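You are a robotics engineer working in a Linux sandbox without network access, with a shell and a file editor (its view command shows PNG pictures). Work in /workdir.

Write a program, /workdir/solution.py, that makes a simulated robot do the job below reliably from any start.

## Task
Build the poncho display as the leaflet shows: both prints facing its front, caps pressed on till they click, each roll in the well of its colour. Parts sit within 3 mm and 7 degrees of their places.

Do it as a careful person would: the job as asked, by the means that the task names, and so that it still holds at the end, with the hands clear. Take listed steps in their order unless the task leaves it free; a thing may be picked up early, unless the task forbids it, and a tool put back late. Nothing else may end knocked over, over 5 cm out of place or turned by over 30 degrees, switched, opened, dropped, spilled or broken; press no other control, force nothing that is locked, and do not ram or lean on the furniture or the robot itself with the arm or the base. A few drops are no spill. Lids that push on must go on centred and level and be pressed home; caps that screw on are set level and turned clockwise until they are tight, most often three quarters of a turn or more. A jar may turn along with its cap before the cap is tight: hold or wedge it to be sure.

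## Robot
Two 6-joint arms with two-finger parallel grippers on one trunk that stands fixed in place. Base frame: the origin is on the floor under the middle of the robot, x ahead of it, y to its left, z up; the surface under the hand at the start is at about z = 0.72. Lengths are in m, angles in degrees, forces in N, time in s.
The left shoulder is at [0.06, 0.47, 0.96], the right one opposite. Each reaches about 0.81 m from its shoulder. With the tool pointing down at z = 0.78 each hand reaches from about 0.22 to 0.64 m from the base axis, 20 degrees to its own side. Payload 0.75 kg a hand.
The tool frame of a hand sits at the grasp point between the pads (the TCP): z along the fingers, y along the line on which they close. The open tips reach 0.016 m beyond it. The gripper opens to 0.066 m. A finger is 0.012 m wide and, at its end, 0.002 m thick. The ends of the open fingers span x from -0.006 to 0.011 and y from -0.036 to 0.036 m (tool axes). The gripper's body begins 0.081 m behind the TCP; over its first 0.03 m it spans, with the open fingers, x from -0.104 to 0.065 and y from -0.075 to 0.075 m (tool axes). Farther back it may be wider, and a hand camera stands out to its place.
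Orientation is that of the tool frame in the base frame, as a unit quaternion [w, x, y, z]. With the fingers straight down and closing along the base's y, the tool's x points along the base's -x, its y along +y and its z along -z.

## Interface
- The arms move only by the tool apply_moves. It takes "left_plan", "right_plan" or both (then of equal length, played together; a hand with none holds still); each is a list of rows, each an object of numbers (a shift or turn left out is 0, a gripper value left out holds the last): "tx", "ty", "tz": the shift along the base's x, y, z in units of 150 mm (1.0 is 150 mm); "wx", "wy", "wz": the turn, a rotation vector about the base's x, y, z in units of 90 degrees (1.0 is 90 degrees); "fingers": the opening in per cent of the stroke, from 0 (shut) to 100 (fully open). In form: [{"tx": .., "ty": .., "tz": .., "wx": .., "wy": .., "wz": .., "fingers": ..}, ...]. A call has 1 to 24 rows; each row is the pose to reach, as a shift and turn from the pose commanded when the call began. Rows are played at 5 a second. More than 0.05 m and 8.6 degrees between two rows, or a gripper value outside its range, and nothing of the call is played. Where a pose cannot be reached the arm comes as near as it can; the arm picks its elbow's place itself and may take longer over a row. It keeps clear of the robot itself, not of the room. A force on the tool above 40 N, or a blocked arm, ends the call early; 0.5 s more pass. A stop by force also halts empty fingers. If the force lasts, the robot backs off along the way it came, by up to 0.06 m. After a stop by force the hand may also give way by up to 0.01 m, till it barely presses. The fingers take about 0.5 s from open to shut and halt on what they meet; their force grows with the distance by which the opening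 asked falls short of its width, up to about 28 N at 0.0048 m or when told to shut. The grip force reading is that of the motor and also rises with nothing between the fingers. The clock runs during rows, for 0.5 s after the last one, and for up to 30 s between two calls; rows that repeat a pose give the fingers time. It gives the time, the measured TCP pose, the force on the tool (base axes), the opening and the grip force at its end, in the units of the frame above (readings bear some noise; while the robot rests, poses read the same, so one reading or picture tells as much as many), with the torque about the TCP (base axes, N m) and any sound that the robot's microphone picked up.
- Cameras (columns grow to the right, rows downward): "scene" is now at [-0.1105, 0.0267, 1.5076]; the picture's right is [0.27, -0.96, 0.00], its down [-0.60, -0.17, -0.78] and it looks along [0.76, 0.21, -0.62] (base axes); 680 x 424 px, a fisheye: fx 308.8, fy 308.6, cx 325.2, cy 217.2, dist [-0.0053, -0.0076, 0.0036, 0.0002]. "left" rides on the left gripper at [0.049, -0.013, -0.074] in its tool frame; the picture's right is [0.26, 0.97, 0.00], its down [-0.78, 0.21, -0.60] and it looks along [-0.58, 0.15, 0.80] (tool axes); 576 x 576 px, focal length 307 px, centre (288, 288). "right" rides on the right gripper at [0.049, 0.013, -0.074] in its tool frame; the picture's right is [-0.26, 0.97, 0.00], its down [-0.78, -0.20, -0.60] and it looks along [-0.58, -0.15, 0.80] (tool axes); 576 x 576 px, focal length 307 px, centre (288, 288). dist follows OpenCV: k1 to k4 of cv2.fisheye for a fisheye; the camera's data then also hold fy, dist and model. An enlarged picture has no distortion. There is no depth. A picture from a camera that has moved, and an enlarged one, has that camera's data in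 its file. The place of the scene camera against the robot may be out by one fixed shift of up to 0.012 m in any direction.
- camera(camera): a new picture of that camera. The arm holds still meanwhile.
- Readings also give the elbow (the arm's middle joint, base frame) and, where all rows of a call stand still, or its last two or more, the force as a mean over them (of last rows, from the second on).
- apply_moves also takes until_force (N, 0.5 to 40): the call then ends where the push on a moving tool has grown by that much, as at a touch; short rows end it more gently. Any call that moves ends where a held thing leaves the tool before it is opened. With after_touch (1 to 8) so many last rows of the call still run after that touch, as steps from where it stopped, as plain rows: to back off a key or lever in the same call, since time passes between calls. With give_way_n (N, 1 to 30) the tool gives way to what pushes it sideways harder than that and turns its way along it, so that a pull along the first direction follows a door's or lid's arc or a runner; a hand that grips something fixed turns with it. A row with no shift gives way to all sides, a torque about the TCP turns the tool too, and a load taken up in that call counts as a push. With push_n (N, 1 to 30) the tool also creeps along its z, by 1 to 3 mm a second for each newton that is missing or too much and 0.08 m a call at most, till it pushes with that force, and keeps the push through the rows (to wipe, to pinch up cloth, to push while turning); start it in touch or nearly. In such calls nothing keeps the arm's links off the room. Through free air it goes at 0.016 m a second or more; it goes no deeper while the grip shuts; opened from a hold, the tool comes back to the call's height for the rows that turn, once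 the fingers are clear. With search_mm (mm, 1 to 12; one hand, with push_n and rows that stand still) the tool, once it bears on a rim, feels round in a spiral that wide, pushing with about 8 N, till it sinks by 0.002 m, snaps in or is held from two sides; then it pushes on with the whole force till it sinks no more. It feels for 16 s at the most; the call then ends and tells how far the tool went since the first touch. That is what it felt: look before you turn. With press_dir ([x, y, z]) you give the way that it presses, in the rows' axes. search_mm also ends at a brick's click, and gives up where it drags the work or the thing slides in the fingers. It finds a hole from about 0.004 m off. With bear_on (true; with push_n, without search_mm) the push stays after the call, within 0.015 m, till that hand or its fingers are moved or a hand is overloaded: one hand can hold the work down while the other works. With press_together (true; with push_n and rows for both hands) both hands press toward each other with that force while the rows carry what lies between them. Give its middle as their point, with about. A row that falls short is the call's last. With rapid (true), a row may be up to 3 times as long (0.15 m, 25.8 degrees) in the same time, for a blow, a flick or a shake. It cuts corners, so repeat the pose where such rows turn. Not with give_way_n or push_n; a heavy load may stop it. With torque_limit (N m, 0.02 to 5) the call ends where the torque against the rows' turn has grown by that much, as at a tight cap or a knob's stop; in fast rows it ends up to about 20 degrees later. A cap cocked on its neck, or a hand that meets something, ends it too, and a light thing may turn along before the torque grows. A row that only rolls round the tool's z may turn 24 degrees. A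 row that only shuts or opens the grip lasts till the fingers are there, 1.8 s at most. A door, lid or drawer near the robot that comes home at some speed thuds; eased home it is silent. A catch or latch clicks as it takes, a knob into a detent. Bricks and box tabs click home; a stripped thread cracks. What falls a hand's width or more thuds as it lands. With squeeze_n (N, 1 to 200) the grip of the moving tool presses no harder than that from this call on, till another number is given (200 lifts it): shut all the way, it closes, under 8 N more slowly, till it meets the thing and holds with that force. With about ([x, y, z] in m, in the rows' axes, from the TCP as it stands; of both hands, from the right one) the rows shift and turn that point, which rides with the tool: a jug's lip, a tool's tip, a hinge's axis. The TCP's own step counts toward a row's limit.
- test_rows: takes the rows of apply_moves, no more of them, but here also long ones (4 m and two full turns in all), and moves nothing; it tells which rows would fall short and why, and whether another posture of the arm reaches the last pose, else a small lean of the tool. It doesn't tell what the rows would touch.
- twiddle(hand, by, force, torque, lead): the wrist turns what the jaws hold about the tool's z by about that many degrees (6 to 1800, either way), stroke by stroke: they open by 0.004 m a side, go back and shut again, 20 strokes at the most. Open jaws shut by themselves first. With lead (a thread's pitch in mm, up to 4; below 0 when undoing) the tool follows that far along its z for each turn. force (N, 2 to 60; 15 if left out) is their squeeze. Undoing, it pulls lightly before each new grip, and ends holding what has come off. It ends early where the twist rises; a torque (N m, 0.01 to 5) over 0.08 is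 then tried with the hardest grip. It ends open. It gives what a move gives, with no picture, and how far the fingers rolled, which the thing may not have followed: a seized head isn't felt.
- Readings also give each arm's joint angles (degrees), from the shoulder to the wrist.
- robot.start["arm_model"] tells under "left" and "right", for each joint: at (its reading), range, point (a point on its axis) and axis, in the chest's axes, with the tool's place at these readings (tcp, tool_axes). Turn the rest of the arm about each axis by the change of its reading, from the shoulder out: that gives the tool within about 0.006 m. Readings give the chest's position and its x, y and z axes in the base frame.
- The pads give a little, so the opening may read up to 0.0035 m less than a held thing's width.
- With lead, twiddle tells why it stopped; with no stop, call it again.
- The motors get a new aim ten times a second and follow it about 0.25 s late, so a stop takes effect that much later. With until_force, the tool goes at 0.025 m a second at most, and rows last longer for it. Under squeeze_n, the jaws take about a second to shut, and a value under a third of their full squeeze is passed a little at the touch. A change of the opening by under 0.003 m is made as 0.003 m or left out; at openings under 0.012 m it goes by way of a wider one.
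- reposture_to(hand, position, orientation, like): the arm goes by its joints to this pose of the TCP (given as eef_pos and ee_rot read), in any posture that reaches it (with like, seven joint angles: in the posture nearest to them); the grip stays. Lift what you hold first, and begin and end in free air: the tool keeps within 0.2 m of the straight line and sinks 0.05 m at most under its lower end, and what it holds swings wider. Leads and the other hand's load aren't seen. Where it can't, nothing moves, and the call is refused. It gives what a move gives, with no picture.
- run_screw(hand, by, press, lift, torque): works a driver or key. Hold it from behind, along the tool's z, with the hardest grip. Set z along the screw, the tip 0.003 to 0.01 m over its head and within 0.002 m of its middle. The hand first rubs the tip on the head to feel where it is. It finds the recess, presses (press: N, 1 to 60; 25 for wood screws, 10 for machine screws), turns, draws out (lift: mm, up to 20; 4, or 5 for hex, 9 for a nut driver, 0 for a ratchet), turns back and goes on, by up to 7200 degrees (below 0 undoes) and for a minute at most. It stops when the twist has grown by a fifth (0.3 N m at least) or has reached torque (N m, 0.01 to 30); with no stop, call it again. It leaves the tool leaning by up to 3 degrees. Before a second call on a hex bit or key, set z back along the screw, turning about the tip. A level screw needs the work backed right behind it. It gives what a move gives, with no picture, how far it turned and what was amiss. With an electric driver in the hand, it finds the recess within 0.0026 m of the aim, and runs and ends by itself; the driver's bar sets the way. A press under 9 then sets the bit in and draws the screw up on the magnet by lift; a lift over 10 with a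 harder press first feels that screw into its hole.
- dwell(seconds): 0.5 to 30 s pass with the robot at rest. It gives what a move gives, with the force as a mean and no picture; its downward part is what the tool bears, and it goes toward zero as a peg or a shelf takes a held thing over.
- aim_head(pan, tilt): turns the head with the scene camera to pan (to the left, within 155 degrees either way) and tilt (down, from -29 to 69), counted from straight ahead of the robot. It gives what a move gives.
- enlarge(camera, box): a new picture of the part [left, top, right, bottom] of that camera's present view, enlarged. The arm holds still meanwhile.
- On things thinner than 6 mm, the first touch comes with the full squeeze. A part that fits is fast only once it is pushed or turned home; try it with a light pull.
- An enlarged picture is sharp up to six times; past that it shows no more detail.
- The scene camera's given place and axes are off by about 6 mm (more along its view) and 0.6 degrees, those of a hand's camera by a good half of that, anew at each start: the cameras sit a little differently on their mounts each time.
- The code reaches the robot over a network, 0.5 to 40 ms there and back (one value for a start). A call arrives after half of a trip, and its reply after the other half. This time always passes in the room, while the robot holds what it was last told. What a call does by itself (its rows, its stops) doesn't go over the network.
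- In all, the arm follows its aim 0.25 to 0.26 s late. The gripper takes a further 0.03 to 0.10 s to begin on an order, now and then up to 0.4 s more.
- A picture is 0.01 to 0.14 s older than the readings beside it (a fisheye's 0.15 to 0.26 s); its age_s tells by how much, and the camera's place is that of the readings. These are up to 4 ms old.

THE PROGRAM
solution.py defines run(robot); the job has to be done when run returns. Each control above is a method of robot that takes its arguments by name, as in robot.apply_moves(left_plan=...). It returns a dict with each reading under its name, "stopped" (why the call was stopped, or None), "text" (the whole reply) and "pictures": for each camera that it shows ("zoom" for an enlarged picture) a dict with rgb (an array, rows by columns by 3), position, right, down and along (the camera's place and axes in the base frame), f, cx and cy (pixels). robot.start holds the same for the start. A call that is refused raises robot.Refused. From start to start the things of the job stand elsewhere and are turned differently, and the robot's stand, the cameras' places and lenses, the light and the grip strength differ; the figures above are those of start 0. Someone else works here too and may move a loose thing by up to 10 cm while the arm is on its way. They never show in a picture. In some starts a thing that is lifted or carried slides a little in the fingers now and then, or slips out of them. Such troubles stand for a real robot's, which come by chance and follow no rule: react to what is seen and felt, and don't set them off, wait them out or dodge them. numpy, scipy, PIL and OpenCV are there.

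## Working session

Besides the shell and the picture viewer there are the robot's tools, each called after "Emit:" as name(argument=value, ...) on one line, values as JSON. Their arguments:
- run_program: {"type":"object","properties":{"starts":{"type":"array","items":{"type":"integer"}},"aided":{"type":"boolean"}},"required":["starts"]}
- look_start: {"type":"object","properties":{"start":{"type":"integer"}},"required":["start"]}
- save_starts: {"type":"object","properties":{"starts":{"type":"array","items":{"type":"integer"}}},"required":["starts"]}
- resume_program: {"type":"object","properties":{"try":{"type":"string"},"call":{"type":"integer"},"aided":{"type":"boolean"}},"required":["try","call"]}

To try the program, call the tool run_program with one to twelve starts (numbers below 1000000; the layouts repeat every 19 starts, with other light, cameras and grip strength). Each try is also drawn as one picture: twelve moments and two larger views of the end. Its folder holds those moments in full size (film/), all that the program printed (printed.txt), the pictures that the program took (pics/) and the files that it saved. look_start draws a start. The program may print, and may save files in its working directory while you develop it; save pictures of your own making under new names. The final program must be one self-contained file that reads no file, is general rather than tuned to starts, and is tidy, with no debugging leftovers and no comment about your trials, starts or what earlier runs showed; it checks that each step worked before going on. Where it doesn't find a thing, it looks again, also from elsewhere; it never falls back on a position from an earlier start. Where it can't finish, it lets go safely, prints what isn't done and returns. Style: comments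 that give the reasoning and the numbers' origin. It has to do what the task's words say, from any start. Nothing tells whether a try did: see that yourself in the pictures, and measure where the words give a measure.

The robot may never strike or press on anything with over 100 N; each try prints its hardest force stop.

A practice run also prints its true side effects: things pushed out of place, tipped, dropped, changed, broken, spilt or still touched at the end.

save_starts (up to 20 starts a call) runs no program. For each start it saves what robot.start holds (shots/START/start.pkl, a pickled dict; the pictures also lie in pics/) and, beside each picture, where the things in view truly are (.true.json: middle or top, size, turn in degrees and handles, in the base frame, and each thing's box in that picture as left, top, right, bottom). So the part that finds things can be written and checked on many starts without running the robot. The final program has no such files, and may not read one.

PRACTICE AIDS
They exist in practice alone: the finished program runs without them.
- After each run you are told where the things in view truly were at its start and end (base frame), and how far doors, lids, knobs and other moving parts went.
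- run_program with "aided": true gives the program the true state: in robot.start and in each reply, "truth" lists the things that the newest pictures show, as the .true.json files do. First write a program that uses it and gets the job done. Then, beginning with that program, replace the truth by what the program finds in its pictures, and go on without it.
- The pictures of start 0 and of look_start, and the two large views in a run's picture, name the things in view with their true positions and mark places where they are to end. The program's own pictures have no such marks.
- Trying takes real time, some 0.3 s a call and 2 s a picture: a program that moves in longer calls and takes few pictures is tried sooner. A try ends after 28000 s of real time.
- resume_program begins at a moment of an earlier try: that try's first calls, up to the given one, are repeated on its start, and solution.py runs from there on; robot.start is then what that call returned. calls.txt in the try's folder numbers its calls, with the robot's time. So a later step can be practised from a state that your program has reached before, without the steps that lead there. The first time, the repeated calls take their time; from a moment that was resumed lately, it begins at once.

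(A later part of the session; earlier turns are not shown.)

```bash
cd /workdir && cat src/e_arm.py src/f_scene.py
```

```text
# ---------------------------------------------------------------------------- moving an arm

# What the joint offsets do not explain of a tool's pose; it changes with the posture.
WANDER = spread(0.5, 0.1)
# Of each joint's drive in N m/rad, from how far it gives under a known load.
STIFFNESS = np.array([43, 200, 170, 10, 42, 10])
# A joint comes to rest short of its command: it sags under the arm's weight, and its friction
# grows with that load. The figures are a fit to the lag of the joints at rest, in degrees.
WEIGHTS = (0.83, 1.53, 0.49)        # for each metre of lever of the elbow, the wrist and the tool
SAG = np.array([0, 1, 0.72, 4.5, 2.3, 14])
FRICTION = np.array([0.14, 0.15, 0.08, 0.14, 0.19, 0.13])
LOAD_FRICTION = np.array([0, 0.57, 0.57, 0, 0, 0])
# Drawn in and high up, where an arm hides nothing of the board from the head.
PARKED = np.radians([15, -30, 112, 0, 90, 0])


def camera_pose(picture):
    u, _, v = np.linalg.svd(np.column_stack([picture['right'], picture['down'], picture['along']]))
    return pose(u @ v, picture['position'])


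def lead(hand, joints, sense, push):
    """How far a command has to lead joints that turn in some sense, to exert a wrench as well."""
    frames, rates = links(hand, joints), jacobian(hand, joints)
    masses = frames[2], frames[4], frames[5] @ shift(-0.021)
    load = sum(wrench(frame[:3, 3], (0, 0, -weight)) @ rates * (np.arange(6) < bearers)
               for frame, weight, bearers in zip(masses, WEIGHTS, (2, 3, 6)))
    return np.radians(sense * (FRICTION + LOAD_FRICTION * np.abs(load)) - SAG * load) + push @ rates / STIFFNESS


def duration(hand, path):
    """Rows that each leg of a joint path takes at full speed, well within a row's limits."""
    tools = tool_at(hand, path)
    distance, angle = apart(tools[:-1], tools[1:])
    return np.max([distance / 0.04, angle / (7 * DEG), np.abs(np.diff(path, axis=0)).max(1) / (9 * DEG)], 0)


def resampled(hand, path, steps):
    """A joint path cut up anew; steps(total) gives the cuts, counted in rows at full speed."""
    fine = np.vstack([np.linspace(a, b, 12, endpoint=False) for a, b in itertools.pairwise(path)] + [path[-1]])
    clock = np.r_[0, np.cumsum(duration(hand, fine) + 1e-9)]
    cuts = steps(clock[-1])
    return np.column_stack([np.interp(cuts, clock, joint) for joint in fine.T])


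def eased(total, speed):
    """Cuts that start gently and end slowly, so that the joints stop where their leads say."""
    cuts, step = [0.0], 0.15
    while cuts[-1] < total:
        step = min(speed, 2 * step, 0.45 * (total - cuts[-1]) + 0.02)
        cuts.append(min(total, cuts[-1] + step))
    return np.array(cuts[1:])


class Arm:
    def __init__(self, robot, belief, hand, team):
        self.robot, self.hand, self.team = robot, hand, team
        self.joints = Joints(belief, hand)
        self.tool = Frame(belief, np.eye(4), WANDER, self.joints)
        self.command, self.sense, self.width, self.heard = None, np.zeros(6), STROKE, ''
        self.note(robot.start)
        # The task puts a hand camera's error at a good half of 6 mm and 0.6 degrees.
        self.lens = robot.start['pictures'][hand]
        self.eye = Frame(belief, inverse(self.joints.world()) @ camera_pose(self.lens), spread(3, 0.35), self.tool)

    def note(self, reply):
        """Takes the readings; the tool's pose has finer digits than the joints and sharpens them."""
        joints = np.radians(np.delete(reply[self.hand + '_joint angles'], 2))
        w, x, y, z = reply[self.hand + '_ee_rot']
        read = pose(Rotation.from_quat([x, y, z, w]).as_matrix(), reply[self.hand + '_eef_pos'])
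        tool = tool_at(self.hand, joints)
        scale = 1 / np.r_[[0.08 * MM] * 3, [0.04 * DEG] * 3]
        rates = scale[:, None] * (adjoint(inverse(tool)) @ jacobian(self.hand, joints))
        joints += np.linalg.solve(rates.T @ rates + np.eye(6) / (0.03 * DEG) ** 2,
                                  rates.T @ (scale * untwist(inverse(tool) @ read)))
        kept = np.exp(-np.abs(joints - self.joints.reading).max() / (25 * DEG))
        self.tool.local = twist(kept * untwist(self.tool.local))
        self.tool.belief.loosen(self.tool, (1 - kept ** 2) * WANDER, kept)
        self.joints.reading, self.width = joints, reply[self.hand + '_grip_width']
        self.heard += ' '.join(row for row in reply['text'].splitlines() if row.startswith('heard'))

    def solids(self, wider=0.0):
        frames = links(self.hand, self.joints.true())
        return ([solid.at(self.tool.world()) for solid in fingers(self.width + wider) + HOUSING]
                + [UPPER_SOLID.at(frames[1]), FORE_SOLID.at(frames[3])])

    def joints_for(self, tools):
        return joints_for(self.hand, tools @ inverse(self.tool.local))[0]

    def reset(self, joints):
        """Goes to a posture by the robot's own means, which makes the commanded pose known."""
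        command = tool_at(self.hand, joints + lead(self.hand, joints, 0, np.zeros(6)))
        x, y, z, w = Rotation.from_matrix(command[:3, :3]).as_quat()
        self.command = tool_at(self.hand, self.joints.reading)
        self.note(self.robot.reposture_to(
            hand=self.hand, position=command[:3, 3].tolist(), orientation=[w, x, y, z],
            like=np.insert(np.degrees(joints), 2, 0).tolist()))
        self.command, self.sense = command, np.zeros(6)

    def halt(self, reply, reason):
        """A stop drops the commands of both arms, and rows count from those: so both get new ones."""
        for arm in self.team:
            arm.note(reply)
            with suppress(self.robot.Refused):
                arm.reset(arm.joints.reading)
        raise Trouble(reason)

    def play(self, commands, opening=None):
        """Sends commanded tool poses as rows, with more between them where they lie far apart."""
        poses = [self.command]
        for command in commands:
            distance, angle = apart(poses[-1], command)
            count = int(max(distance / 0.049, angle / (8.4 * DEG))) + 1
            poses += list(between(poses[-1], command, np.arange(1, count + 1) / count))
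        for chunk in np.array_split(np.array(poses[1:]), (len(poses) + 22) // 24):
            shifts = (chunk[:, :3, 3] - self.command[:3, 3]) / 0.15
            turns = untwist(chunk @ inverse(self.command))[:, 3:] / (90 * DEG)
            rows = [dict(zip(('tx', 'ty', 'tz', 'wx', 'wy', 'wz'), row)) for row in np.c_[shifts, turns].tolist()]
            if opening is not None:
                rows[0]['fingers'] = float(np.clip(100 * opening / STROKE, 0, 100))
            reply = self.robot.apply_moves(**{self.hand + '_plan': rows})
            if reply['stopped']:
                self.halt(reply, reply['stopped'])
            self.note(reply)
            self.command = chunk[-1]
        return reply

    def grip(self, opening):
        self.play([self.command] * 2, opening)

    def run(self, rows, opening=None, forces=None):
        """Goes through true joint positions, one a row, the tool exerting a force in each."""
        commands, anchor = [], self.joints.true()
        for row, force in zip(rows, np.zeros((len(rows), 3)) if forces is None else forces):
            moved = np.abs(row - anchor) > 0.04 * DEG
            self.sense, anchor = np.where(moved, np.sign(row - anchor), self.sense), np.where(moved, row, anchor)
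            push = wrench(tool_at(self.hand, row)[:3, 3], force)
            commands.append(row - self.joints.offset + lead(self.hand, row, self.sense, push))
        return self.play(tool_at(self.hand, np.array(commands + commands[-1:])), opening)

    def follow(self, path, speed=1.0, opening=None, free=True):
        """Runs smoothly along a joint path. In free air it ends within a few millimetres."""
        rows = resampled(self.hand, np.vstack([self.joints.true(), path]), lambda total: eased(total, speed))
        reply = self.run(rows, opening)
        distance, angle = apart(tool_at(self.hand, rows[-1]), self.joints.world())
        if free and (distance > 0.011 or angle > 3 * DEG):
            self.halt(reply, f'the {self.hand} hand stopped {distance / MM:.0f} mm short')

    def path_through(self, tools):
        """The joints for tool poses that lie close together and near the present one."""
        path = self.joints_for(np.array([self.tool.world(), *tools]))
        if (np.abs(np.diff(path, axis=0)) > 35 * DEG).any() or (path < LOWEST).any() or (path > HIGHEST).any():
            raise Trouble(f'the {self.hand} wrist cannot follow a straight move')
        return path[1:]

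    def glide(self, tools, speed=0.5, opening=None, free=True):
        """Moves the tool along straight lines through some poses."""
        poses = [self.tool.world()]
        for tool in tools:
            distance, angle = apart(poses[-1], tool)
            count = int(max(distance / 0.015, angle / (5 * DEG))) + 1
            poses += list(between(poses[-1], tool, np.arange(1, count + 1) / count))
        self.follow(self.path_through(poses[1:]), speed, opening, free)

    def haul(self, tool, force):
        """Steps toward a pose with a level force; gives the lag, and the force for the next step."""
        goal = self.joints_for(tool)
        self.run([goal], forces=[force])
        lag = (tool - self.tool.world())[:2, 3]
        rates = (adjoint(shift(*-tool[:3, 3])) @ jacobian(self.hand, goal))[:2]
        force = force + np.r_[0.6 * np.linalg.solve(rates / STIFFNESS @ rates.T, lag), 0]
        # Some 5 N a hand move the plinth; much more would only mean that it has met something.
        return np.linalg.norm(lag), force * 12 / max(np.linalg.norm(force), 12)


# --------------------------------------------------------------------------------- looking

# In the base's axes. A part that stands on the board may be anywhere on it, but is level and
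# at its height; one that has fallen may lie on the table, or with an end on something.
STANDING = spread((50, 50, 0.3), (0.3, 0.3, 20))
FALLEN = spread((50, 50, 8), (8, 8, 20))
# How far from the truth a search leaves a part; it tells nothing about height and tilt.
ROUGHLY = spread((3, 3, 1000), (90, 90, 4))
TABLE = lattice((0.24, 0.70), both(0.52), (TABLE_TOP, 0.82))
AS_IT_IS = np.eye(4)


def in_axes_of(frame, doubt):
    """A covariance given in the base's axes, in a frame's own."""
    turned = adjoint(pose(frame[:3, :3].T, np.zeros(3)))
    return turned @ doubt @ turned.T


def ways_to_stand(shape):
    """The poses in which a shape stands on the board over the base's origin, finely enough to find it."""
    angles = {BOARD: np.arange(70, 111, 1.5), PLINTH: np.arange(0, 360, 3), SIGN: np.arange(0, 180, 2),
              STRIP: np.arange(0, 180, 3), POST: np.arange(0, 360, 15)}.get(shape, np.zeros(1))
    return shift(z=BOARD_TOP + PLINTH_HIGH * (shape is PLINTH)) @ turn_z(angles)


def on_floor(shape, turns):
    """The poses with those turns in which a shape touches the level of the origin, centred over it."""
    corners = carry(turns, np.vstack([solid.corners for solid in shape.solids]))
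    return shift(*-corners[..., :2].mean(1).T, -corners[..., 2].min(1)) @ turns


def ways_to_lie(shape):
    """Likewise for a shape that has fallen over; a cap lies on its wall or on its cone."""
    angles, tips = {POST: (np.arange(0, 180, 4), [turn_y(90)]), ROLL: (np.arange(0, 180, 6), [turn_y(90)]),
                    CAP: (np.arange(0, 360, 15), turn_y([90, 123]))}.get(shape, (np.arange(0, 180, 2), [turn_x(90)]))
    return shift(z=BOARD_TOP) @ on_floor(shape, (turn_z(angles)[:, None] @ tips).reshape(-1, 4, 4))


def settled(frame, rests):
    """A pose brought to the height and tilt of the way to rest that is most like it."""
    rest = rests[np.argmax(rests[:, 2, :3] @ frame[2, :3])]
    return shift(*frame[:2, 3]) @ turn_z(yaw_of(frame @ inverse(rest))) @ shift(*-rest[:2, 3]) @ rest


def tells(found, part):
    """Whether a view shows enough of a part to say if it is there."""
    return found.count >= min(0.15 * len(part.shape.creases) + 12, 40)


class Scene:
    """The robot and the parts as far as they are known, and the ways to look at them."""

    def __init__(self, robot):
        self.robot, self.belief, self.arms = robot, Belief(), []
        self.arms += [Arm(robot, self.belief, hand, self.arms) for hand in SIDE]
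        self.board, self.plinth, self.sign, self.strip = (Part(self.belief, *spec) for spec in (
            ('board', BOARD, 'grey'), ('plinth', PLINTH, 'teal'), ('sign', SIGN, 'cream'), ('strip', STRIP, 'ochre')))
        self.posts = [Part(self.belief, 'post', POST, 'wood') for _ in range(2)]
        self.caps = [Part(self.belief, 'cap', CAP, 'ochre') for _ in range(2)]
        self.rolls = [Part(self.belief, colour + ' roll', ROLL, colour) for colour in ROLL_COLOURS]
        self.parts = [self.plinth, self.sign, *self.rolls, self.strip, *self.posts, *self.caps]
        self.stands, self.lens, self.eye = [], None, None

    def aim_head(self, pan):
        """The head stays where this puts it, so that its camera's error is one fixed pose."""
        self.robot.aim_head(pan=pan, tilt=50)
        self.lens = self.robot.camera(camera='scene')['pictures']['scene']
        # 6 mm and 0.6 degrees at each start, and a fixed shift of up to 12 mm.
        self.eye = Frame(self.belief, camera_pose(self.lens), spread(8, 0.6))

    def view(self, points, arm=None):
        """A picture from the head, or from a hand, enlarged to take in these points."""
        eye, lens = (arm.eye, arm.lens) if arm else (self.eye, self.lens)
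        seen = carry(inverse(eye.world()), points)
        if arm:
            pixels = seen[:, :2] / np.maximum(seen[:, 2:], 0.005)
        else:
            radius = np.hypot(seen[:, 0], seen[:, 1])
            angle = np.arctan2(radius, seen[:, 2])
            pixels = seen[:, :2] * (angle * np.polyval(np.r_[lens['dist'][::-1], 1], angle ** 2) / radius)[:, None]
        size = np.array(lens['rgb'].shape[1::-1])
        pixels = np.clip(pixels * lens['f'] + (lens['cx'], lens['cy']), 0, size)
        # Enlarging shows more only up to six times.
        side = np.clip(np.ptp(pixels, axis=0).max() * 1.1 + 8, size[0] / (3.5 if arm else 6), size[1])
        corner = np.clip((pixels.min(0) + pixels.max(0) - side) / 2, 0, size - side).astype(int)
        reply = self.robot.enlarge(camera=arm.hand if arm else 'scene',
                                   box=[*corner.tolist(), *(corner + int(side)).tolist()])
        return View(reply['pictures']['zoom'], eye)

    def overview(self, points, arm=None, leeway=0):
        """A view with its colours set against the board, or against where a board can be."""
        view = self.view(points, arm)
        view.leeway = leeway
        frame = self.board.world() if self.board.known else shift(0.44, 0, BOARD_TOP) @ turn_z(90)
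        points = carry(frame, lattice(np.linspace(-0.38, 0.38, 77), np.linspace(-0.14, 0.14, 29), [0]))
        view.balance(view.pixels(carry(inverse(view.eye.world()), points)))
        return view

    def deck(self):
        """The board's pose for planning: it lies level, even where its estimate does not."""
        board = self.board.world()
        return shift(*board[:2, 3], BOARD_TOP) @ turn_z(yaw_of(board))

    def fixtures(self):
        return [solid.at(self.deck()) for solid in self.stands]

    def over(self, part, beyond):
        """A test for points that lie over the board or the plinth, or not far beyond."""
        frame, sizes = inverse(part.world()), part.shape.solids[0].corners.max(0)[:2]
        return lambda points: (np.abs(carry(frame, points)[:, :2]) < sizes + beyond).all(1)

    def covers(self, view, part):
        """All that may hide a part in a view, in the camera's frame, each with a safe margin."""
        covers = [(solid, 0.5 * MM) for other in self.parts if other.known and other is not part
                  for solid in other.solids()]
        # A stand that is not known yet may hide the foot of the part in it.
        own = [solid.at(part.world()) for solid in part.shape.stand if not self.stands]
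        covers += [(solid, 1 * MM) for solid in self.fixtures() + own] + [(TRUNK[0], 5 * MM)]
        for arm in self.arms:
            # To a hand's own camera the margin of its fingers must not hide what lies between them.
            solids = arm.solids(wider=0.009)[:2] if view.eye is arm.eye else arm.solids()
            covers += [(solid, 2.5 * MM) for solid in solids]
        camera = inverse(view.eye.world())
        return [(solid.at(camera), margin) for solid, margin in covers]

    def unhidden(self, view, part, points):
        """The pixels of those points of a part that a view shows."""
        points = carry(inverse(view.eye.world()) @ part.world(), points)
        shown = view.shows(points)
        for solid, margin in self.covers(view, part):
            shown &= ~solid.hides(np.zeros(3), points, margin)
        return view.pixels(points[shown])

    def in_sight(self, view, part):
        """How many edge samples of a part a view should show."""
        relative = inverse(view.eye.world()) @ part.world()
        return len(visible_edges(view, part.shape, relative, self.covers(view, part)))

    def fit(self, view, part, doubt=None):
        if doubt is None:
            doubt = self.belief.doubt(part, view.eye) + spread(0.2, 0.1)
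        return match(view, part.shape, inverse(view.eye.world()) @ part.world(), doubt, self.covers(view, part))

    def observe(self, view, part):
        """Learns from a view that shows a part. Gives the evidence for it, or against it below 0."""
        found = self.fit(view, part)
        if not tells(found, part):
            return 0.0
        if found.share > part.shape.sure:
            self.belief.fuse(part, view.eye, found)
        return found.count * (found.share - part.shape.sure)

    def confirm(self, views, part, guesses, hasty=True):
        """Tries guesses, each a change of a part's pose with its doubt, and keeps the best.

        If hasty, the first that the views clearly bear out will do. Gives the evidence for the best."""
        # The view that shows more of the part goes first, as it is less easily misled.
        counts = {view: self.in_sight(view, part) for view in views}
        views, before, tried = sorted(views, key=counts.get, reverse=True), self.belief.saved(), []
        for change, doubt in guesses:
            part.move(change)
            part.unsettle(doubt)
            evidence = [self.observe(view, part) for view in views]
            clear = any(each > 0.3 * (1 - part.shape.sure) * counts[view] for view, each in zip(views, evidence))
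            if hasty and min(evidence) >= 0 and (clear or not any(evidence) and not tried):
                return sum(evidence)
            # A later guess has to be clearly better than the first.
            tried.append((sum(evidence) - 6 * bool(tried), sum(evidence), self.belief.saved()))
            self.belief.restore(before)
        _, evidence, after = max(tried, key=lambda entry: entry[0])
        if evidence > 0:
            self.belief.restore(after)
        return evidence or tried[0][1]

    def pick_twin(self, views, part):
        """Settles which way a post's groove faces, and which end of a lying part is its foot."""
        twins = part.twins()
        if len(twins) > 1:
            self.confirm(views, part, [(twin, spread(1, 0.7)) for twin in twins], hasty=False)

    def free_of_others(self, view, part):
        """The pixels that no other known part accounts for."""
        mask, camera = np.ones(view.rgb.shape[:2], np.uint8), inverse(view.eye.world())
        for other in self.parts:
            if other.known and other not in (part, self.plinth) and other.parent is not part:
                points = carry(camera, other.corners())
                if (points[:, 2] > 0.02).all():
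                    cv2.fillConvexPoly(mask, cv2.convexHull(view.pixels(points).round().astype(np.int32)), 0)
        return mask

    def colour_share(self, view, part, points, colour):
        values = view.read(view.likeness(colour), self.unhidden(view, part, points))
        return values.mean() if len(values) else 0.0

    def turn_to_print(self, view, part):
        """By how many degrees a plate's pose has to be turned to have its print toward -y, or None."""
        long, high = np.ptp(part.shape.solids[0].corners, axis=0)[[0, 2]]
        face = np.sign((inverse(part.world()) @ view.eye.world())[1, 3])
        points = lattice(np.linspace(-0.42, 0.42, 80) * long, [0.0025 * face], np.linspace(0.48, 0.85, 16) * high)
        values = view.read(view.linear, self.unhidden(view, part, points)) / view.grey
        if len(values) < 200:
            return None
        # Letters are dark on a lighter ground; the strip's ground is ochre. Both backs are plain and pale.
        dark, light = np.percentile(values.sum(1), (5, 70))
        printed = dark < 0.7 * light or np.median(values.min(1) / values.max(1)) < 0.5
        return 180 * (printed == (face > 0))

    def well_colours(self):
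        """The rolls in the order of the rings around the wells. Light may shift hues, but keeps their order."""
        view = self.overview(self.plinth.corners())
        rings = [self.unhidden(view, self.plinth, circle(x, y, 0, 0.0224)[:, :3]) for x, y, _ in WELLS]
        if min(map(len, rings)) < 8:
            raise Trouble('a well is hidden')
        hues = view.tones(np.array([[np.median(view.read(view.linear, ring), 0)] for ring in rings]))[..., 0]
        errors = wrapped(hues - [COLOURS[roll.colour][0] for roll in self.rolls])
        wells, order = linear_sum_assignment(errors ** 2)
        if np.abs(errors[wells, order]).max() > 35:
            raise Trouble('the colours of the wells cannot be told')
        return [self.rolls[k] for k in order]

    def has_its_colours(self, view, part):
        """The table's wood is as orange as a roll, so a lying roll has to show its label as well."""
        if part.shape is ROLL and tilt_of(part.world()) > 45:
            label = carry(shift(z=np.array([0.044, 0.066])), circle(0, 0, 0, 0.019)[:, :3]).reshape(-1, 3)
            eye = (inverse(part.world()) @ view.eye.world())[:2, 3]
            if self.colour_share(view, part, label[unit(label[:, :2]) @ unit(eye) > 0.4], 'pale') < 0.2:
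                return False
        return self.colour_share(view, part, part.shape.coloured, part.colour) > 0.4

    def try_pose(self, view, part, frame, doubt):
        """How well a part fits a view near a pose that a search gave."""
        part.put(frame, in_axes_of(frame, doubt))
        doubts = self.belief.doubt(part, view.eye), in_axes_of(frame, ROUGHLY)
        return self.fit(view, part, np.linalg.inv(sum(np.linalg.inv(each + spread(0.01, 0.01)) for each in doubts)))

    def find(self, part, wide, rests, doubt, allowed, arm=None):
        """Searches a wide view for a part, and checks each candidate in a close one."""
        shape, middle, before = part.shape, part.shape.coloured.mean(0, keepdims=True), self.belief.saved()
        likeness = wide.likeness(part.colour) * self.free_of_others(wide, part)
        for rough in distinct(candidates(wide, shape, likeness, rests, allowed), middle, 0.02, 3):
            corners = carry(rough, np.vstack([solid.corners for solid in shape.solids]))
            view = self.view((corners[:, None] + lattice(*[both(0.012)] * 3)).reshape(-1, 3), arm)
            view.grey, view.leeway = wide.grey, wide.leeway
            frames = candidates(view, shape, view.likeness(part.colour) * self.free_of_others(view, part), rests,
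                                lambda points: np.linalg.norm(points - carry(rough, middle), axis=1) < 0.03)
            # Only the fine fit tells which way a post's groove or the plinth's slot faces.
            frames = distinct(frames, shape.coloured, 0.004, 4 if shape in (POST, PLINTH, BOARD, CAP) else 2)
            tried = [self.try_pose(view, part, frame, doubt) for frame in frames]
            found = max(tried, key=lambda each: each.share * each.count ** 0.2, default=None)
            if found and tells(found, part) and found.share > shape.sure + 0.1:
                part.put(view.eye.world() @ found.relative, doubt)
                turned = self.turn_to_print(view, part) if shape in PLATES else 0
                if turned is not None and self.has_its_colours(view, part):
                    found = self.try_pose(view, part, settled(part.world(), rests) @ turn_z(turned), doubt)
                    if found.share > shape.sure:
                        self.belief.fuse(part, view.eye, found)
                        self.pick_twin([view], part)
                        return True
        self.belief.restore(before)
        part.known = False
        return False

    def find_anyhow(self, part, wide, arm=None):
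        """Searches a view for a part that stands or lies on the board, the table or the plinth."""
        standing, on_plinth = ways_to_stand(part.shape), shift(z=PLINTH_HIGH - 0.008)
        if part.shape in (BOARD, PLINTH):
            return self.find(part, wide, standing, STANDING, self.over(self.board, 0.01), arm)

        def beside_plinth(beyond):
            return lambda points: self.over(self.board, beyond)(points) & ~self.over(self.plinth, 0)(points)

        lying = ways_to_lie(part.shape)
        ways = [(standing, STANDING, beside_plinth(0.01)), (lying, FALLEN, beside_plinth(0.2)),
                (on_plinth @ lying, FALLEN, self.over(self.plinth, 0.03)),
                (on_plinth @ standing, FALLEN, self.over(self.plinth, 0)), (standing, FALLEN, beside_plinth(0.2))]
        return any(self.find(part, wide, *way, arm) for way in ways)
```

```bash
cd /workdir && cat src/g_plan.py
```

```text
# -------------------------------------------------------------------------------- planning

BACK = 0.05     # from this far back along the fingers a part is looked at and approached
FAR = 0.03      # gaps beyond this do not matter
# All that the gripper's body passes through as it approaches; the fingers taper, and need no more room.
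SWEPT = [Solid.around(np.vstack([solid.corners, solid.corners - (0, 0, BACK)])) for solid in HOUSING]


def depths(planes, points):
    """For each of a stack of convex bodies, how far outside it the nearest of some points lies."""
    heights = planes.transpose(1, 0, 2).astype(np.float32) @ np.c_[points, np.ones(len(points))].T.astype(np.float32)
    return heights.max(0).min(1)


def gaps(frames, pieces, obstacles):
    """The least gap between solids that ride on each of some frames and (solid, bonus) obstacles.

    Two convex bodies are nearest at an edge of the one or at a corner of the other. Near edges
    the gap comes out a little too small."""
    result, back = np.full(len(frames), FAR), inverse(frames)
    boxes = np.array([(solid.corners.min(0) - FAR, solid.corners.max(0) + FAR) for solid, _ in obstacles])
    for piece in pieces if len(boxes) else []:
        corners = carry(frames, piece.corners)
        meets = ((corners.min(1) < boxes[:, 1:]) & (corners.max(1) > boxes[:, :1])).all(-1)
        for (solid, bonus), near in itertools.compress(zip(obstacles, meets), meets.any(1)):
            near = np.flatnonzero(near & (result > -0.004))
            for some in np.array_split(near, len(near) // 300 + 1):
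                gap = np.minimum(depths(solid.planes @ frames[some], piece.wire),
                                 depths(piece.planes @ back[some], solid.corners))
                result[some] = np.minimum(result[some], gap + bonus)
    return result


def arm_gaps(hand, joints, opening, obstacles, load=(), housing=HOUSING):
    frames = links(hand, joints)
    return np.min([gaps(frames[3], [FORE_SOLID], obstacles), gaps(frames[5], [*housing, *load], obstacles)]
                  + [gaps(frames[5] @ side @ shift(y=opening / 2), [FINGER], obstacles)
                     for side in (np.eye(4), MIRROR)], 0)


def beyond(value, limit, scale):
    return np.maximum((value - limit) / scale, 0) ** 2


def strain(joints, span):
    """How ill a posture serves: stretched, near a joint's stop, or with a straight wrist."""
    slack = np.minimum(joints - LOWEST, HIGHEST - joints)
    bend, slack = joints[..., 4], np.minimum(np.delete(slack, 4, -1).min(-1), HIGHEST[4] - joints[..., 4])
    cost = (beyond(span, 0.54, 0.03) + beyond(-bend, -35 * DEG, 12 * DEG)
            + beyond(-slack, -22 * DEG, 12 * DEG) + beyond(-slack, -7 * DEG, 1 * DEG))
    return np.where((span < 0.594) & (bend > 14 * DEG) & (slack > 3 * DEG), cost, np.inf)


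def tightness(gap):
    """The hand is true to about 3 mm, so a smaller gap is only taken where there is no other way."""
    return np.where(gap > 0, beyond(-gap, -0.014, 0.005) + beyond(-gap, -0.004, 0.0007), np.inf)


def post_grips():
    # Low grips give the foot less lever against the fingers. On a post that lies flat the
    # fingertips stay clear of the board only if they stop 11 mm short.
    return [(shift(z=height) @ attitude(heading, lean, rolled) @ shift(z=-short),
             8 * (height - 0.05) + 0.2 * rolled + 200 * short)
            for height in (0.05, 0.07, 0.09, 0.11, 0.13, 0.145) for heading in (0, 90, 180, 270)
            for lean, short in ((25, 0), (37, 0), (49, 0), (60, 0), (72, 0), (49, 0.0145), (60, 0.0125), (74, 0.011))
            for rolled in (False, True)]


def roll_grips():
    # The highest grip is partly on the rounded top. Short ones reach behind the sign, or take a lying roll.
    return [(shift(z=height) @ attitude(0, lean, rolled) @ shift(z=-short), cost + 0.2 * rolled + 200 * short)
            for height, cost in ((0.062, 0), (0.075, 0.15), (0.087, 1)) for rolled in (False, True)
            for lean, short in [(each, 0) for each in (0, 15, 28, 40, 52, 64, 76)]
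            + [(22, 0.006), (35, 0.006), (52, 0.005), (70, 0.004)]]


def cap_grips():
    # The last 16 mm of the pads lie on the cap's short wall, the fingertips 2.5 mm over its foot.
    return [(shift(z=0.0025 + 0.008 * np.cos(lean * DEG) + 0.0085 * np.sin(lean * DEG))
             @ attitude(0, lean, rolled) @ shift(-0.0025, 0, 0.008 - TIP), (lean / 25) ** 2 + 0.2 * rolled)
            for lean in (0, 10, 20, 30, 40, 50) for rolled in (False, True)]


def plate_grips(height, places):
    # Off its middle a plate's weight twists it in the fingers.
    return [(shift(x, 0, height) @ attitude(heading, lean), (x / 0.06) ** 2 + (lean / 70) ** 2)
            for x in places for heading in (0, 180) for lean in np.arange(-66, 67, 11)]


def usable(shape, grips):
    """The grips (tool poses in the part's frame) that keep the gripper's body off the part."""
    tools, costs = (np.array(column) for column in zip(*grips))
    clear = gaps(tools, HOUSING, [(solid, 0) for solid in shape.solids]) > 0.008
    return tools[clear], costs[clear]


GRIPS = {shape: usable(shape, grips) for shape, grips in (
    (POST, post_grips()), (ROLL, roll_grips()), (CAP, cap_grips()),
    (SIGN, plate_grips(0.120, np.linspace(-0.09, 0.09, 9))), (STRIP, plate_grips(0.033, np.linspace(-0.08, 0.08, 7))))}
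# Here both shoulders are 0.6 m away, which leaves a hand free to lean any way it has to.
HANDY = np.array([0.43, 0.0])
ALL_ROUND = turn_z(np.arange(0, 360, 15))


def remoteness(place):
    """The cost of a place of the plinth, on the scale of strain()."""
    return np.sum(((place[:2, 3] - HANDY) / (0.05, 0.07)) ** 2)


@dataclass
class Berth:
    """Where a part is taken from or left: poses of which any will do, each with a cost."""
    seats: np.ndarray
    clear: float                    # the height of the part's origin at which it is free
    costs: np.ndarray = 0.0
    kind: str = 'home'              # or 'rest', where it waits for a grip, or 'shift', to slide the grip

    def __post_init__(self):
        self.costs = self.costs + np.zeros(len(self.seats))

    def lifted(self):
        return shift(z=np.maximum(self.clear - self.seats[:, 2, 3], 0)) @ self.seats


@dataclass
class Leg:
    """One carry: which arm takes a part by which grip, and where to."""
    cost: float
    arm: Arm = None
    grip: np.ndarray = None
    berth: Berth = None
    last_arm: Arm = None            # the one that brings it to its goal in the end
    next_grip: np.ndarray = None


class Planner:
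    def __init__(self, scene):
        self.scene = scene

    def things(self, but=None):
        """All that stands up from the table, as (solid, bonus) pairs; a bonus is added to the gap."""
        scene, board = self.scene, self.scene.deck()
        middle = shift(*board[:3, 3]) @ turn_z(wrapped(yaw_of(board) - 90, 180))
        # The leaflet leans backward on the table behind the board.
        leaflet = Solid.around([(x, y, z) for x, z in ((0.215, 0), (0.26, 0.27), (0.5, 0.27), (0.5, 0))
                                for y in both(0.3)]).at(middle)
        return [(solid, 0.003 * (part is scene.plinth)) for part in scene.parts if part.known and part is not but
                for solid in part.solids()] + [(solid, 0) for solid in TRUNK + scene.fixtures() + [leaflet]]

    def obstacles(self, arm=None, but=None):
        """Also the floors, and what is in one arm's way of the other."""
        floors = [block(both(1), both(1), (0.5, TABLE_TOP)), BOARD.solids[0].at(self.scene.deck())]
        # Heights are known so well that a floor may be passed closely: its gap counts 9 mm more,
        # but never more than fourfold, which keeps a real gap.
        result = [(floor, 0.009) for floor in floors] + [(Solid(f.corners, 4 * f.planes), 0) for f in floors]
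        others = [solid for other in self.scene.arms if arm and other is not arm for solid in other.solids()]
        return result + self.things(but) + [(solid, 0) for solid in others]

    def costs(self, arm, part, berth, grips):
        """For each seat and grip, the cost of standing there, backing off and lifting the part."""
        seated = berth.seats[:, None] @ grips
        stages = np.stack([seated, seated @ shift(z=-BACK), berth.lifted()[:, None] @ grips])
        joints, span = joints_for(arm.hand, stages)
        cost = strain(joints, span).max(0)
        cost[(np.abs(joints[1:] - joints[0]) > 50 * DEG).any((0, -1))] = np.inf
        obstacles, gap = self.obstacles(but=part), np.full(cost.shape, FAR)
        opening = part.shape.opening - part.shape.cramped * (berth.kind == 'home')
        for stage, housing in ((joints[0], SWEPT), (joints[2], HOUSING)):
            open_ = np.isfinite(cost) & (gap > 0)
            if open_.any():
                gap[open_] = np.minimum(gap[open_], arm_gaps(arm.hand, stage[open_], opening, obstacles, (), housing))
        return cost + tightness(gap) + berth.costs[:, None]

    def spots(self, part, turns):
        """Free places on the board for a part that has one of these turns, the handiest for both arms first."""
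        board, seats = self.scene.deck(), on_floor(part.shape, turns)
        places = carry(board, lattice(np.arange(-0.39, 0.391, 0.015), np.arange(-0.15, 0.151, 0.015), [0]))
        places = shift(*places[np.argsort(np.hypot(places[:, 0] - 0.06, np.abs(places[:, 1]) + 0.47))].T)
        things, solids, taken, found = self.things(but=part), part.shape.solids, [], []
        for place in places[gaps(places @ seats[0], solids, things) > 0.018]:
            if len(found) < 5 and all(apart(place, other)[0] > 0.05 for other in taken):
                free = (place @ seats)[gaps(place @ seats, solids, things) > 0.017]
                taken.append(place)
                found.append(Berth(free, free[0, 2, 3] + 0.025, kind='rest'))
        return found

    def rests(self, part):
        """Where a part can wait for another grip. A well keeps a post from falling over."""
        if part.shape is POST:
            top = self.scene.plinth.world()
            return [Berth(top @ shift(*well) @ ALL_ROUND, top[2, 3] + 0.015, kind='rest') for well in WELLS[1:5]]
        return self.spots(part, ALL_ROUND)

    def shifts(self, part):
        """Where a plate can stand on its edge, loose between the jaws, while the hand moves along it."""
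        board = self.scene.deck()
        places = shift(*carry(board, lattice(np.arange(-0.36, 0.361, 0.06), np.arange(-0.15, 0.151, 0.05), [0])).T)
        seats = (places[:, None] @ turn_z(np.arange(0, 360, 30))).reshape(-1, 4, 4)
        feet = carry(inverse(board) @ seats, part.shape.solids[0].corners)
        seats = seats[(np.abs(feet[..., :2]) < (0.41, 0.16)).all((1, 2))]
        seats = seats[gaps(seats, part.shape.solids, self.things(but=part)) > 0.015]
        return Berth(seats[::len(seats) // 60 + 1], BOARD_TOP + 0.03, kind='shift')

    def origin(self, part, least=0.03):
        """The berth that a part lies in now; it is lifted until it is clear of all around it."""
        frame, lifts = part.world(), np.arange(least, 0.2, 0.005)
        clear = gaps(shift(z=lifts) @ frame, part.shape.solids, self.obstacles(but=part)) > 0.011
        return Berth(frame @ (ALL_ROUND if part.shape.outline else np.eye(4)[None]),
                     frame[2, 3] + lifts[clear.argmax()], kind='rest')

    def plinth_places(self):
        """Places, square with the board, to which the plinth can be slid; the handiest first."""
        scene, now, board = self.scene, self.scene.plinth.world(), self.scene.deck()
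        upright = shift(z=now[2, 3] - BOARD_TOP) @ turn_z(180 * round((yaw_of(now) - yaw_of(board)) / 180))
        offsets = lattice(np.arange(-0.15, 0.151, 0.005), np.arange(-0.095, 0.096, 0.005), [0])
        places, given = board @ shift(*offsets.T) @ upright, []
        loose = [solid for part in scene.parts[1:] if part.known and part.parent is None for solid in part.solids()]
        obstacles = [(solid, 0) for solid in loose + scene.fixtures()]
        margin = min(gaps(now[None], PLINTH.solids, obstacles)[0], 0.006) - 0.002
        for place in sorted(places[gaps(places, PLINTH.solids, obstacles) > 0.013], key=remoteness):
            if (all(apart(place, other)[0] > 0.012 for other in given)
                    and gaps(between(now, place, np.linspace(0, 1, 12)), PLINTH.solids, obstacles).min() > margin):
                given.append(place)
                yield place

    def hook(self, arm, well, goal, shared):
        """The cost and the turn of the tool with which shut fingers best follow a well to the goal."""
        plinth, leans = self.scene.plinth, np.array(list(itertools.product(range(0, 360, 15), (10, 22, 34, 44), (0, 1))))
        # The pads' middle crosses the rim in the well's middle, with the tips 13 mm below it.
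        hooks = attitude(*leans.T) @ shift(-0.0025, 0, 0.013 / np.cos(leans[:, 1] * DEG) - TIP)
        # Where both hands pull, each keeps to its own half of the plinth.
        other_half = [block((0, -3 * well[0, 3]), both(0.3), (0, 0.4))] * shared
        worst, frames = np.zeros(len(hooks)), between(plinth.world(), goal, np.linspace(0, 1, 5))
        with self.scene.belief.supposing():
            for plinth.local in frames:
                obstacles = self.obstacles(but=plinth) + [(solid.at(plinth.local), 0.006) for solid in other_half]
                tools = shift(*(plinth.local @ well)[:3, 3]) @ hooks
                joints, span = joints_for(arm.hand, np.stack([tools, tools @ shift(z=-BACK)]))
                cost = strain(joints, span).max(0)
                open_ = np.isfinite(cost + worst)
                if open_.any():
                    cost[open_] += tightness(arm_gaps(arm.hand, joints[0, open_], 0, obstacles, (), SWEPT))
                worst = np.maximum(worst, cost)
        costs = worst + (leans[:, 1] / 30) ** 2 + 0.2 * leans[:, 2]
        return costs.min(), hooks[costs.argmin()]

    def hooks(self, goal):
        """How far toward a goal the plinth can be drawn in one go, and the well and hook of each hand."""
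        (left, right), now = self.scene.arms, self.scene.plinth.world()
        wells = sorted((shift(x, y) for x, y, _ in WELLS), key=lambda well: -(now @ well)[1, 3])

        def best(choices, end, shared):
            hooks = [(*self.hook(arm, wells[k], end, shared), arm, wells[k]) for arm, k in choices]
            cost, hook, arm, well = hooks[np.argmin([each[0] + rank for rank, each in enumerate(hooks)])]
            return {arm: (well, hook)} if cost < 12 else {}

        for end in (goal, between(now, goal, 0.5)):
            hooks = best([(left, 0), (left, 1)], end, True) | best([(right, 5), (right, 4)], end, True)
            if len(hooks) == 2:
                return end, hooks
        # One hand alone cannot steer it, so it only brings it 5 cm toward the other's reach.
        end = between(now, goal, min(1, 0.05 / apart(now, goal)[0]))
        hooks = best([(right, 2), (left, 3), (right, 3), (left, 2)], end, False)
        if not hooks:
            raise Trouble('no hand reaches the plinth')
        return end, hooks

    def leg(self, part, goal, holder=None):
        """The first carry of the best way to bring a part to its goal."""
        scene, (grips, liking) = self.scene, GRIPS[part.shape]
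        origin, takes, leaves, best = self.origin(part), [], [], Leg(np.inf)
        for arm in scene.arms:
            if holder is None:
                table = self.costs(arm, part, origin, grips) + liking
                takes.append((arm, grips, table.min(0), inverse(part.world()) @ origin.seats[table.argmin(0)] @ grips))
            elif holder is arm:
                takes.append((arm, inverse(part.local)[None], np.zeros(1), inverse(part.local)[None]))
            cost = self.costs(arm, part, goal, grips).min(0) + liking
            leaves.append((arm, grips[np.isfinite(cost)], cost[np.isfinite(cost)]))
        takes = [(arm, *[column[np.isfinite(columns[1])] for column in columns])
                 for arm, *columns in takes if np.isfinite(columns[1]).any()]
        for arm, firsts, cost, actual in takes:
            cost = cost + self.costs(arm, part, goal, firsts).min(0)
            if cost.min() < best.cost:
                best = Leg(cost.min(), arm, actual[cost.argmin()], goal, arm)
        # A second grip takes time and is a risk of its own: it has to save this much strain.
        extra = 4.0
        if best.cost < extra + min(cost.min(initial=np.inf) for _, _, cost in leaves):
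            return best
        for berth in [self.shifts(part)] if part.shape in (SIGN, STRIP) else self.rests(part):
            onward = [(other, seconds, self.costs(other, part, berth, seconds) + cost)
                      for other, seconds, cost in leaves if len(seconds) and len(berth.seats)]
            for arm, firsts, cost, actual in takes if onward else []:
                there = self.costs(arm, part, berth, firsts) + cost
                for other, seconds, table in onward:
                    if berth.kind == 'shift':
                        total = there[:, :, None] + table[:, None] + self.slide_costs(arm, other, berth, firsts, seconds)
                        seat, first, second = np.unravel_index(total.argmin(), total.shape)
                        total = total[seat, first, second]
                    else:
                        total = there.min(1) + (table.min() if part.shape.outline else table.min(1))
                        seat = total.argmin()
                        total, first, second = total[seat], there[seat].argmin(), table[seat].argmin()
                    if total + extra < best.cost:
                        seats = berth.seats if part.shape.outline else berth.seats[[seat]]
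                        best = Leg(total + extra, arm, actual[first], Berth(seats, berth.clear, kind=berth.kind),
                                   other, seconds[second])
        return best

    @staticmethod
    def slide_costs(arm, other, berth, firsts, seconds):
        """A grip slides along a plate only if it stays the same hand's and the wrist need not flip."""
        before, after = (joints_for(arm.hand, berth.seats[:, None] @ grips)[0] for grips in (firsts, seconds))
        same_side = (arm is other) & (firsts[:, None, 1, 1] * seconds[:, 1, 1] > 0)
        travel = np.abs(before[:, :, None] - after[:, None]).max(-1)
        return np.where(same_side & (travel < 120 * DEG), travel, np.inf)

    def route(self, arm, goal, opening, part=None):
        """A joint path to a goal, by way of raised and drawn-in poses where things are in the way."""
        hand, ends = arm.hand, np.array([arm.joints.true(), goal])
        load = [solid.at(part.local) for solid in part.shape.solids] if part else []
        obstacles, nodes = self.obstacles(arm, part), [*ends, PARKED]
        for tool in tool_at(hand, ends):
            inward = unit((shoulder(hand) - tool[:3, 3]) * (1, 1, 0))
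            moves = [rise * np.array([0, 0, 1]) + pull * inward for rise in (0.04, 0.1, 0.17, 0.25) for pull in (0, 0.07, 0.16)]
            joints, span = joints_for(hand, shift(*np.transpose(moves)) @ tool)
            nodes += list(joints[np.isfinite(strain(joints, span))])
        for end in ends:
            nodes += [np.r_[end[0], np.radians([lift, 105]), wrist]
                      for lift in (-30, -10) for wrist in (end[3:], ends.mean(0)[3:], (0, 95 * DEG, end[5]))]
        nodes = np.array(nodes)
        room = arm_gaps(hand, nodes, opening, obstacles, load)
        # The arm strays up to a centimetre from its path; its ends may lie closer than that.
        for margin in (0.022, 0.014, 0.008):
            keep = (room >= margin) | (np.arange(len(nodes)) < 2)
            points, checked = nodes[keep], set()
            lengths = np.abs((points[:, None] - points) * (2, 2, 1.5, 1, 1, 0.8)).max(-1) + 0.15
            while True:
                distances, previous = dijkstra(lengths, indices=1, return_predecessors=True)
                if np.isinf(distances[0]):
                    break
                chain = [0]
                while chain[-1] != 1:
                    chain.append(previous[chain[-1]])
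                unchecked = [pair for pair in itertools.pairwise(chain) if pair not in checked]
                if not unchecked:
                    return points[chain[1:]]
                a, b = unchecked[0]
                samples = resampled(hand, points[[a, b]], lambda total: np.linspace(0, total, int(3 * total) + 3))
                tools = tool_at(hand, samples)[:, :3, 3]
                need = np.min([np.full(len(samples), margin)] + [
                    gap - 0.002 + 0.15 * np.linalg.norm(tools - tool[:3, 3], axis=1)
                    for gap, tool in zip(room[:2], tool_at(hand, ends))], 0)
                if (arm_gaps(hand, samples, opening, obstacles, load) >= need).all():
                    checked.add((a, b))
                else:
                    lengths[a, b] = lengths[b, a] = 0
        raise Trouble(f'the {hand} arm has no free way')
```

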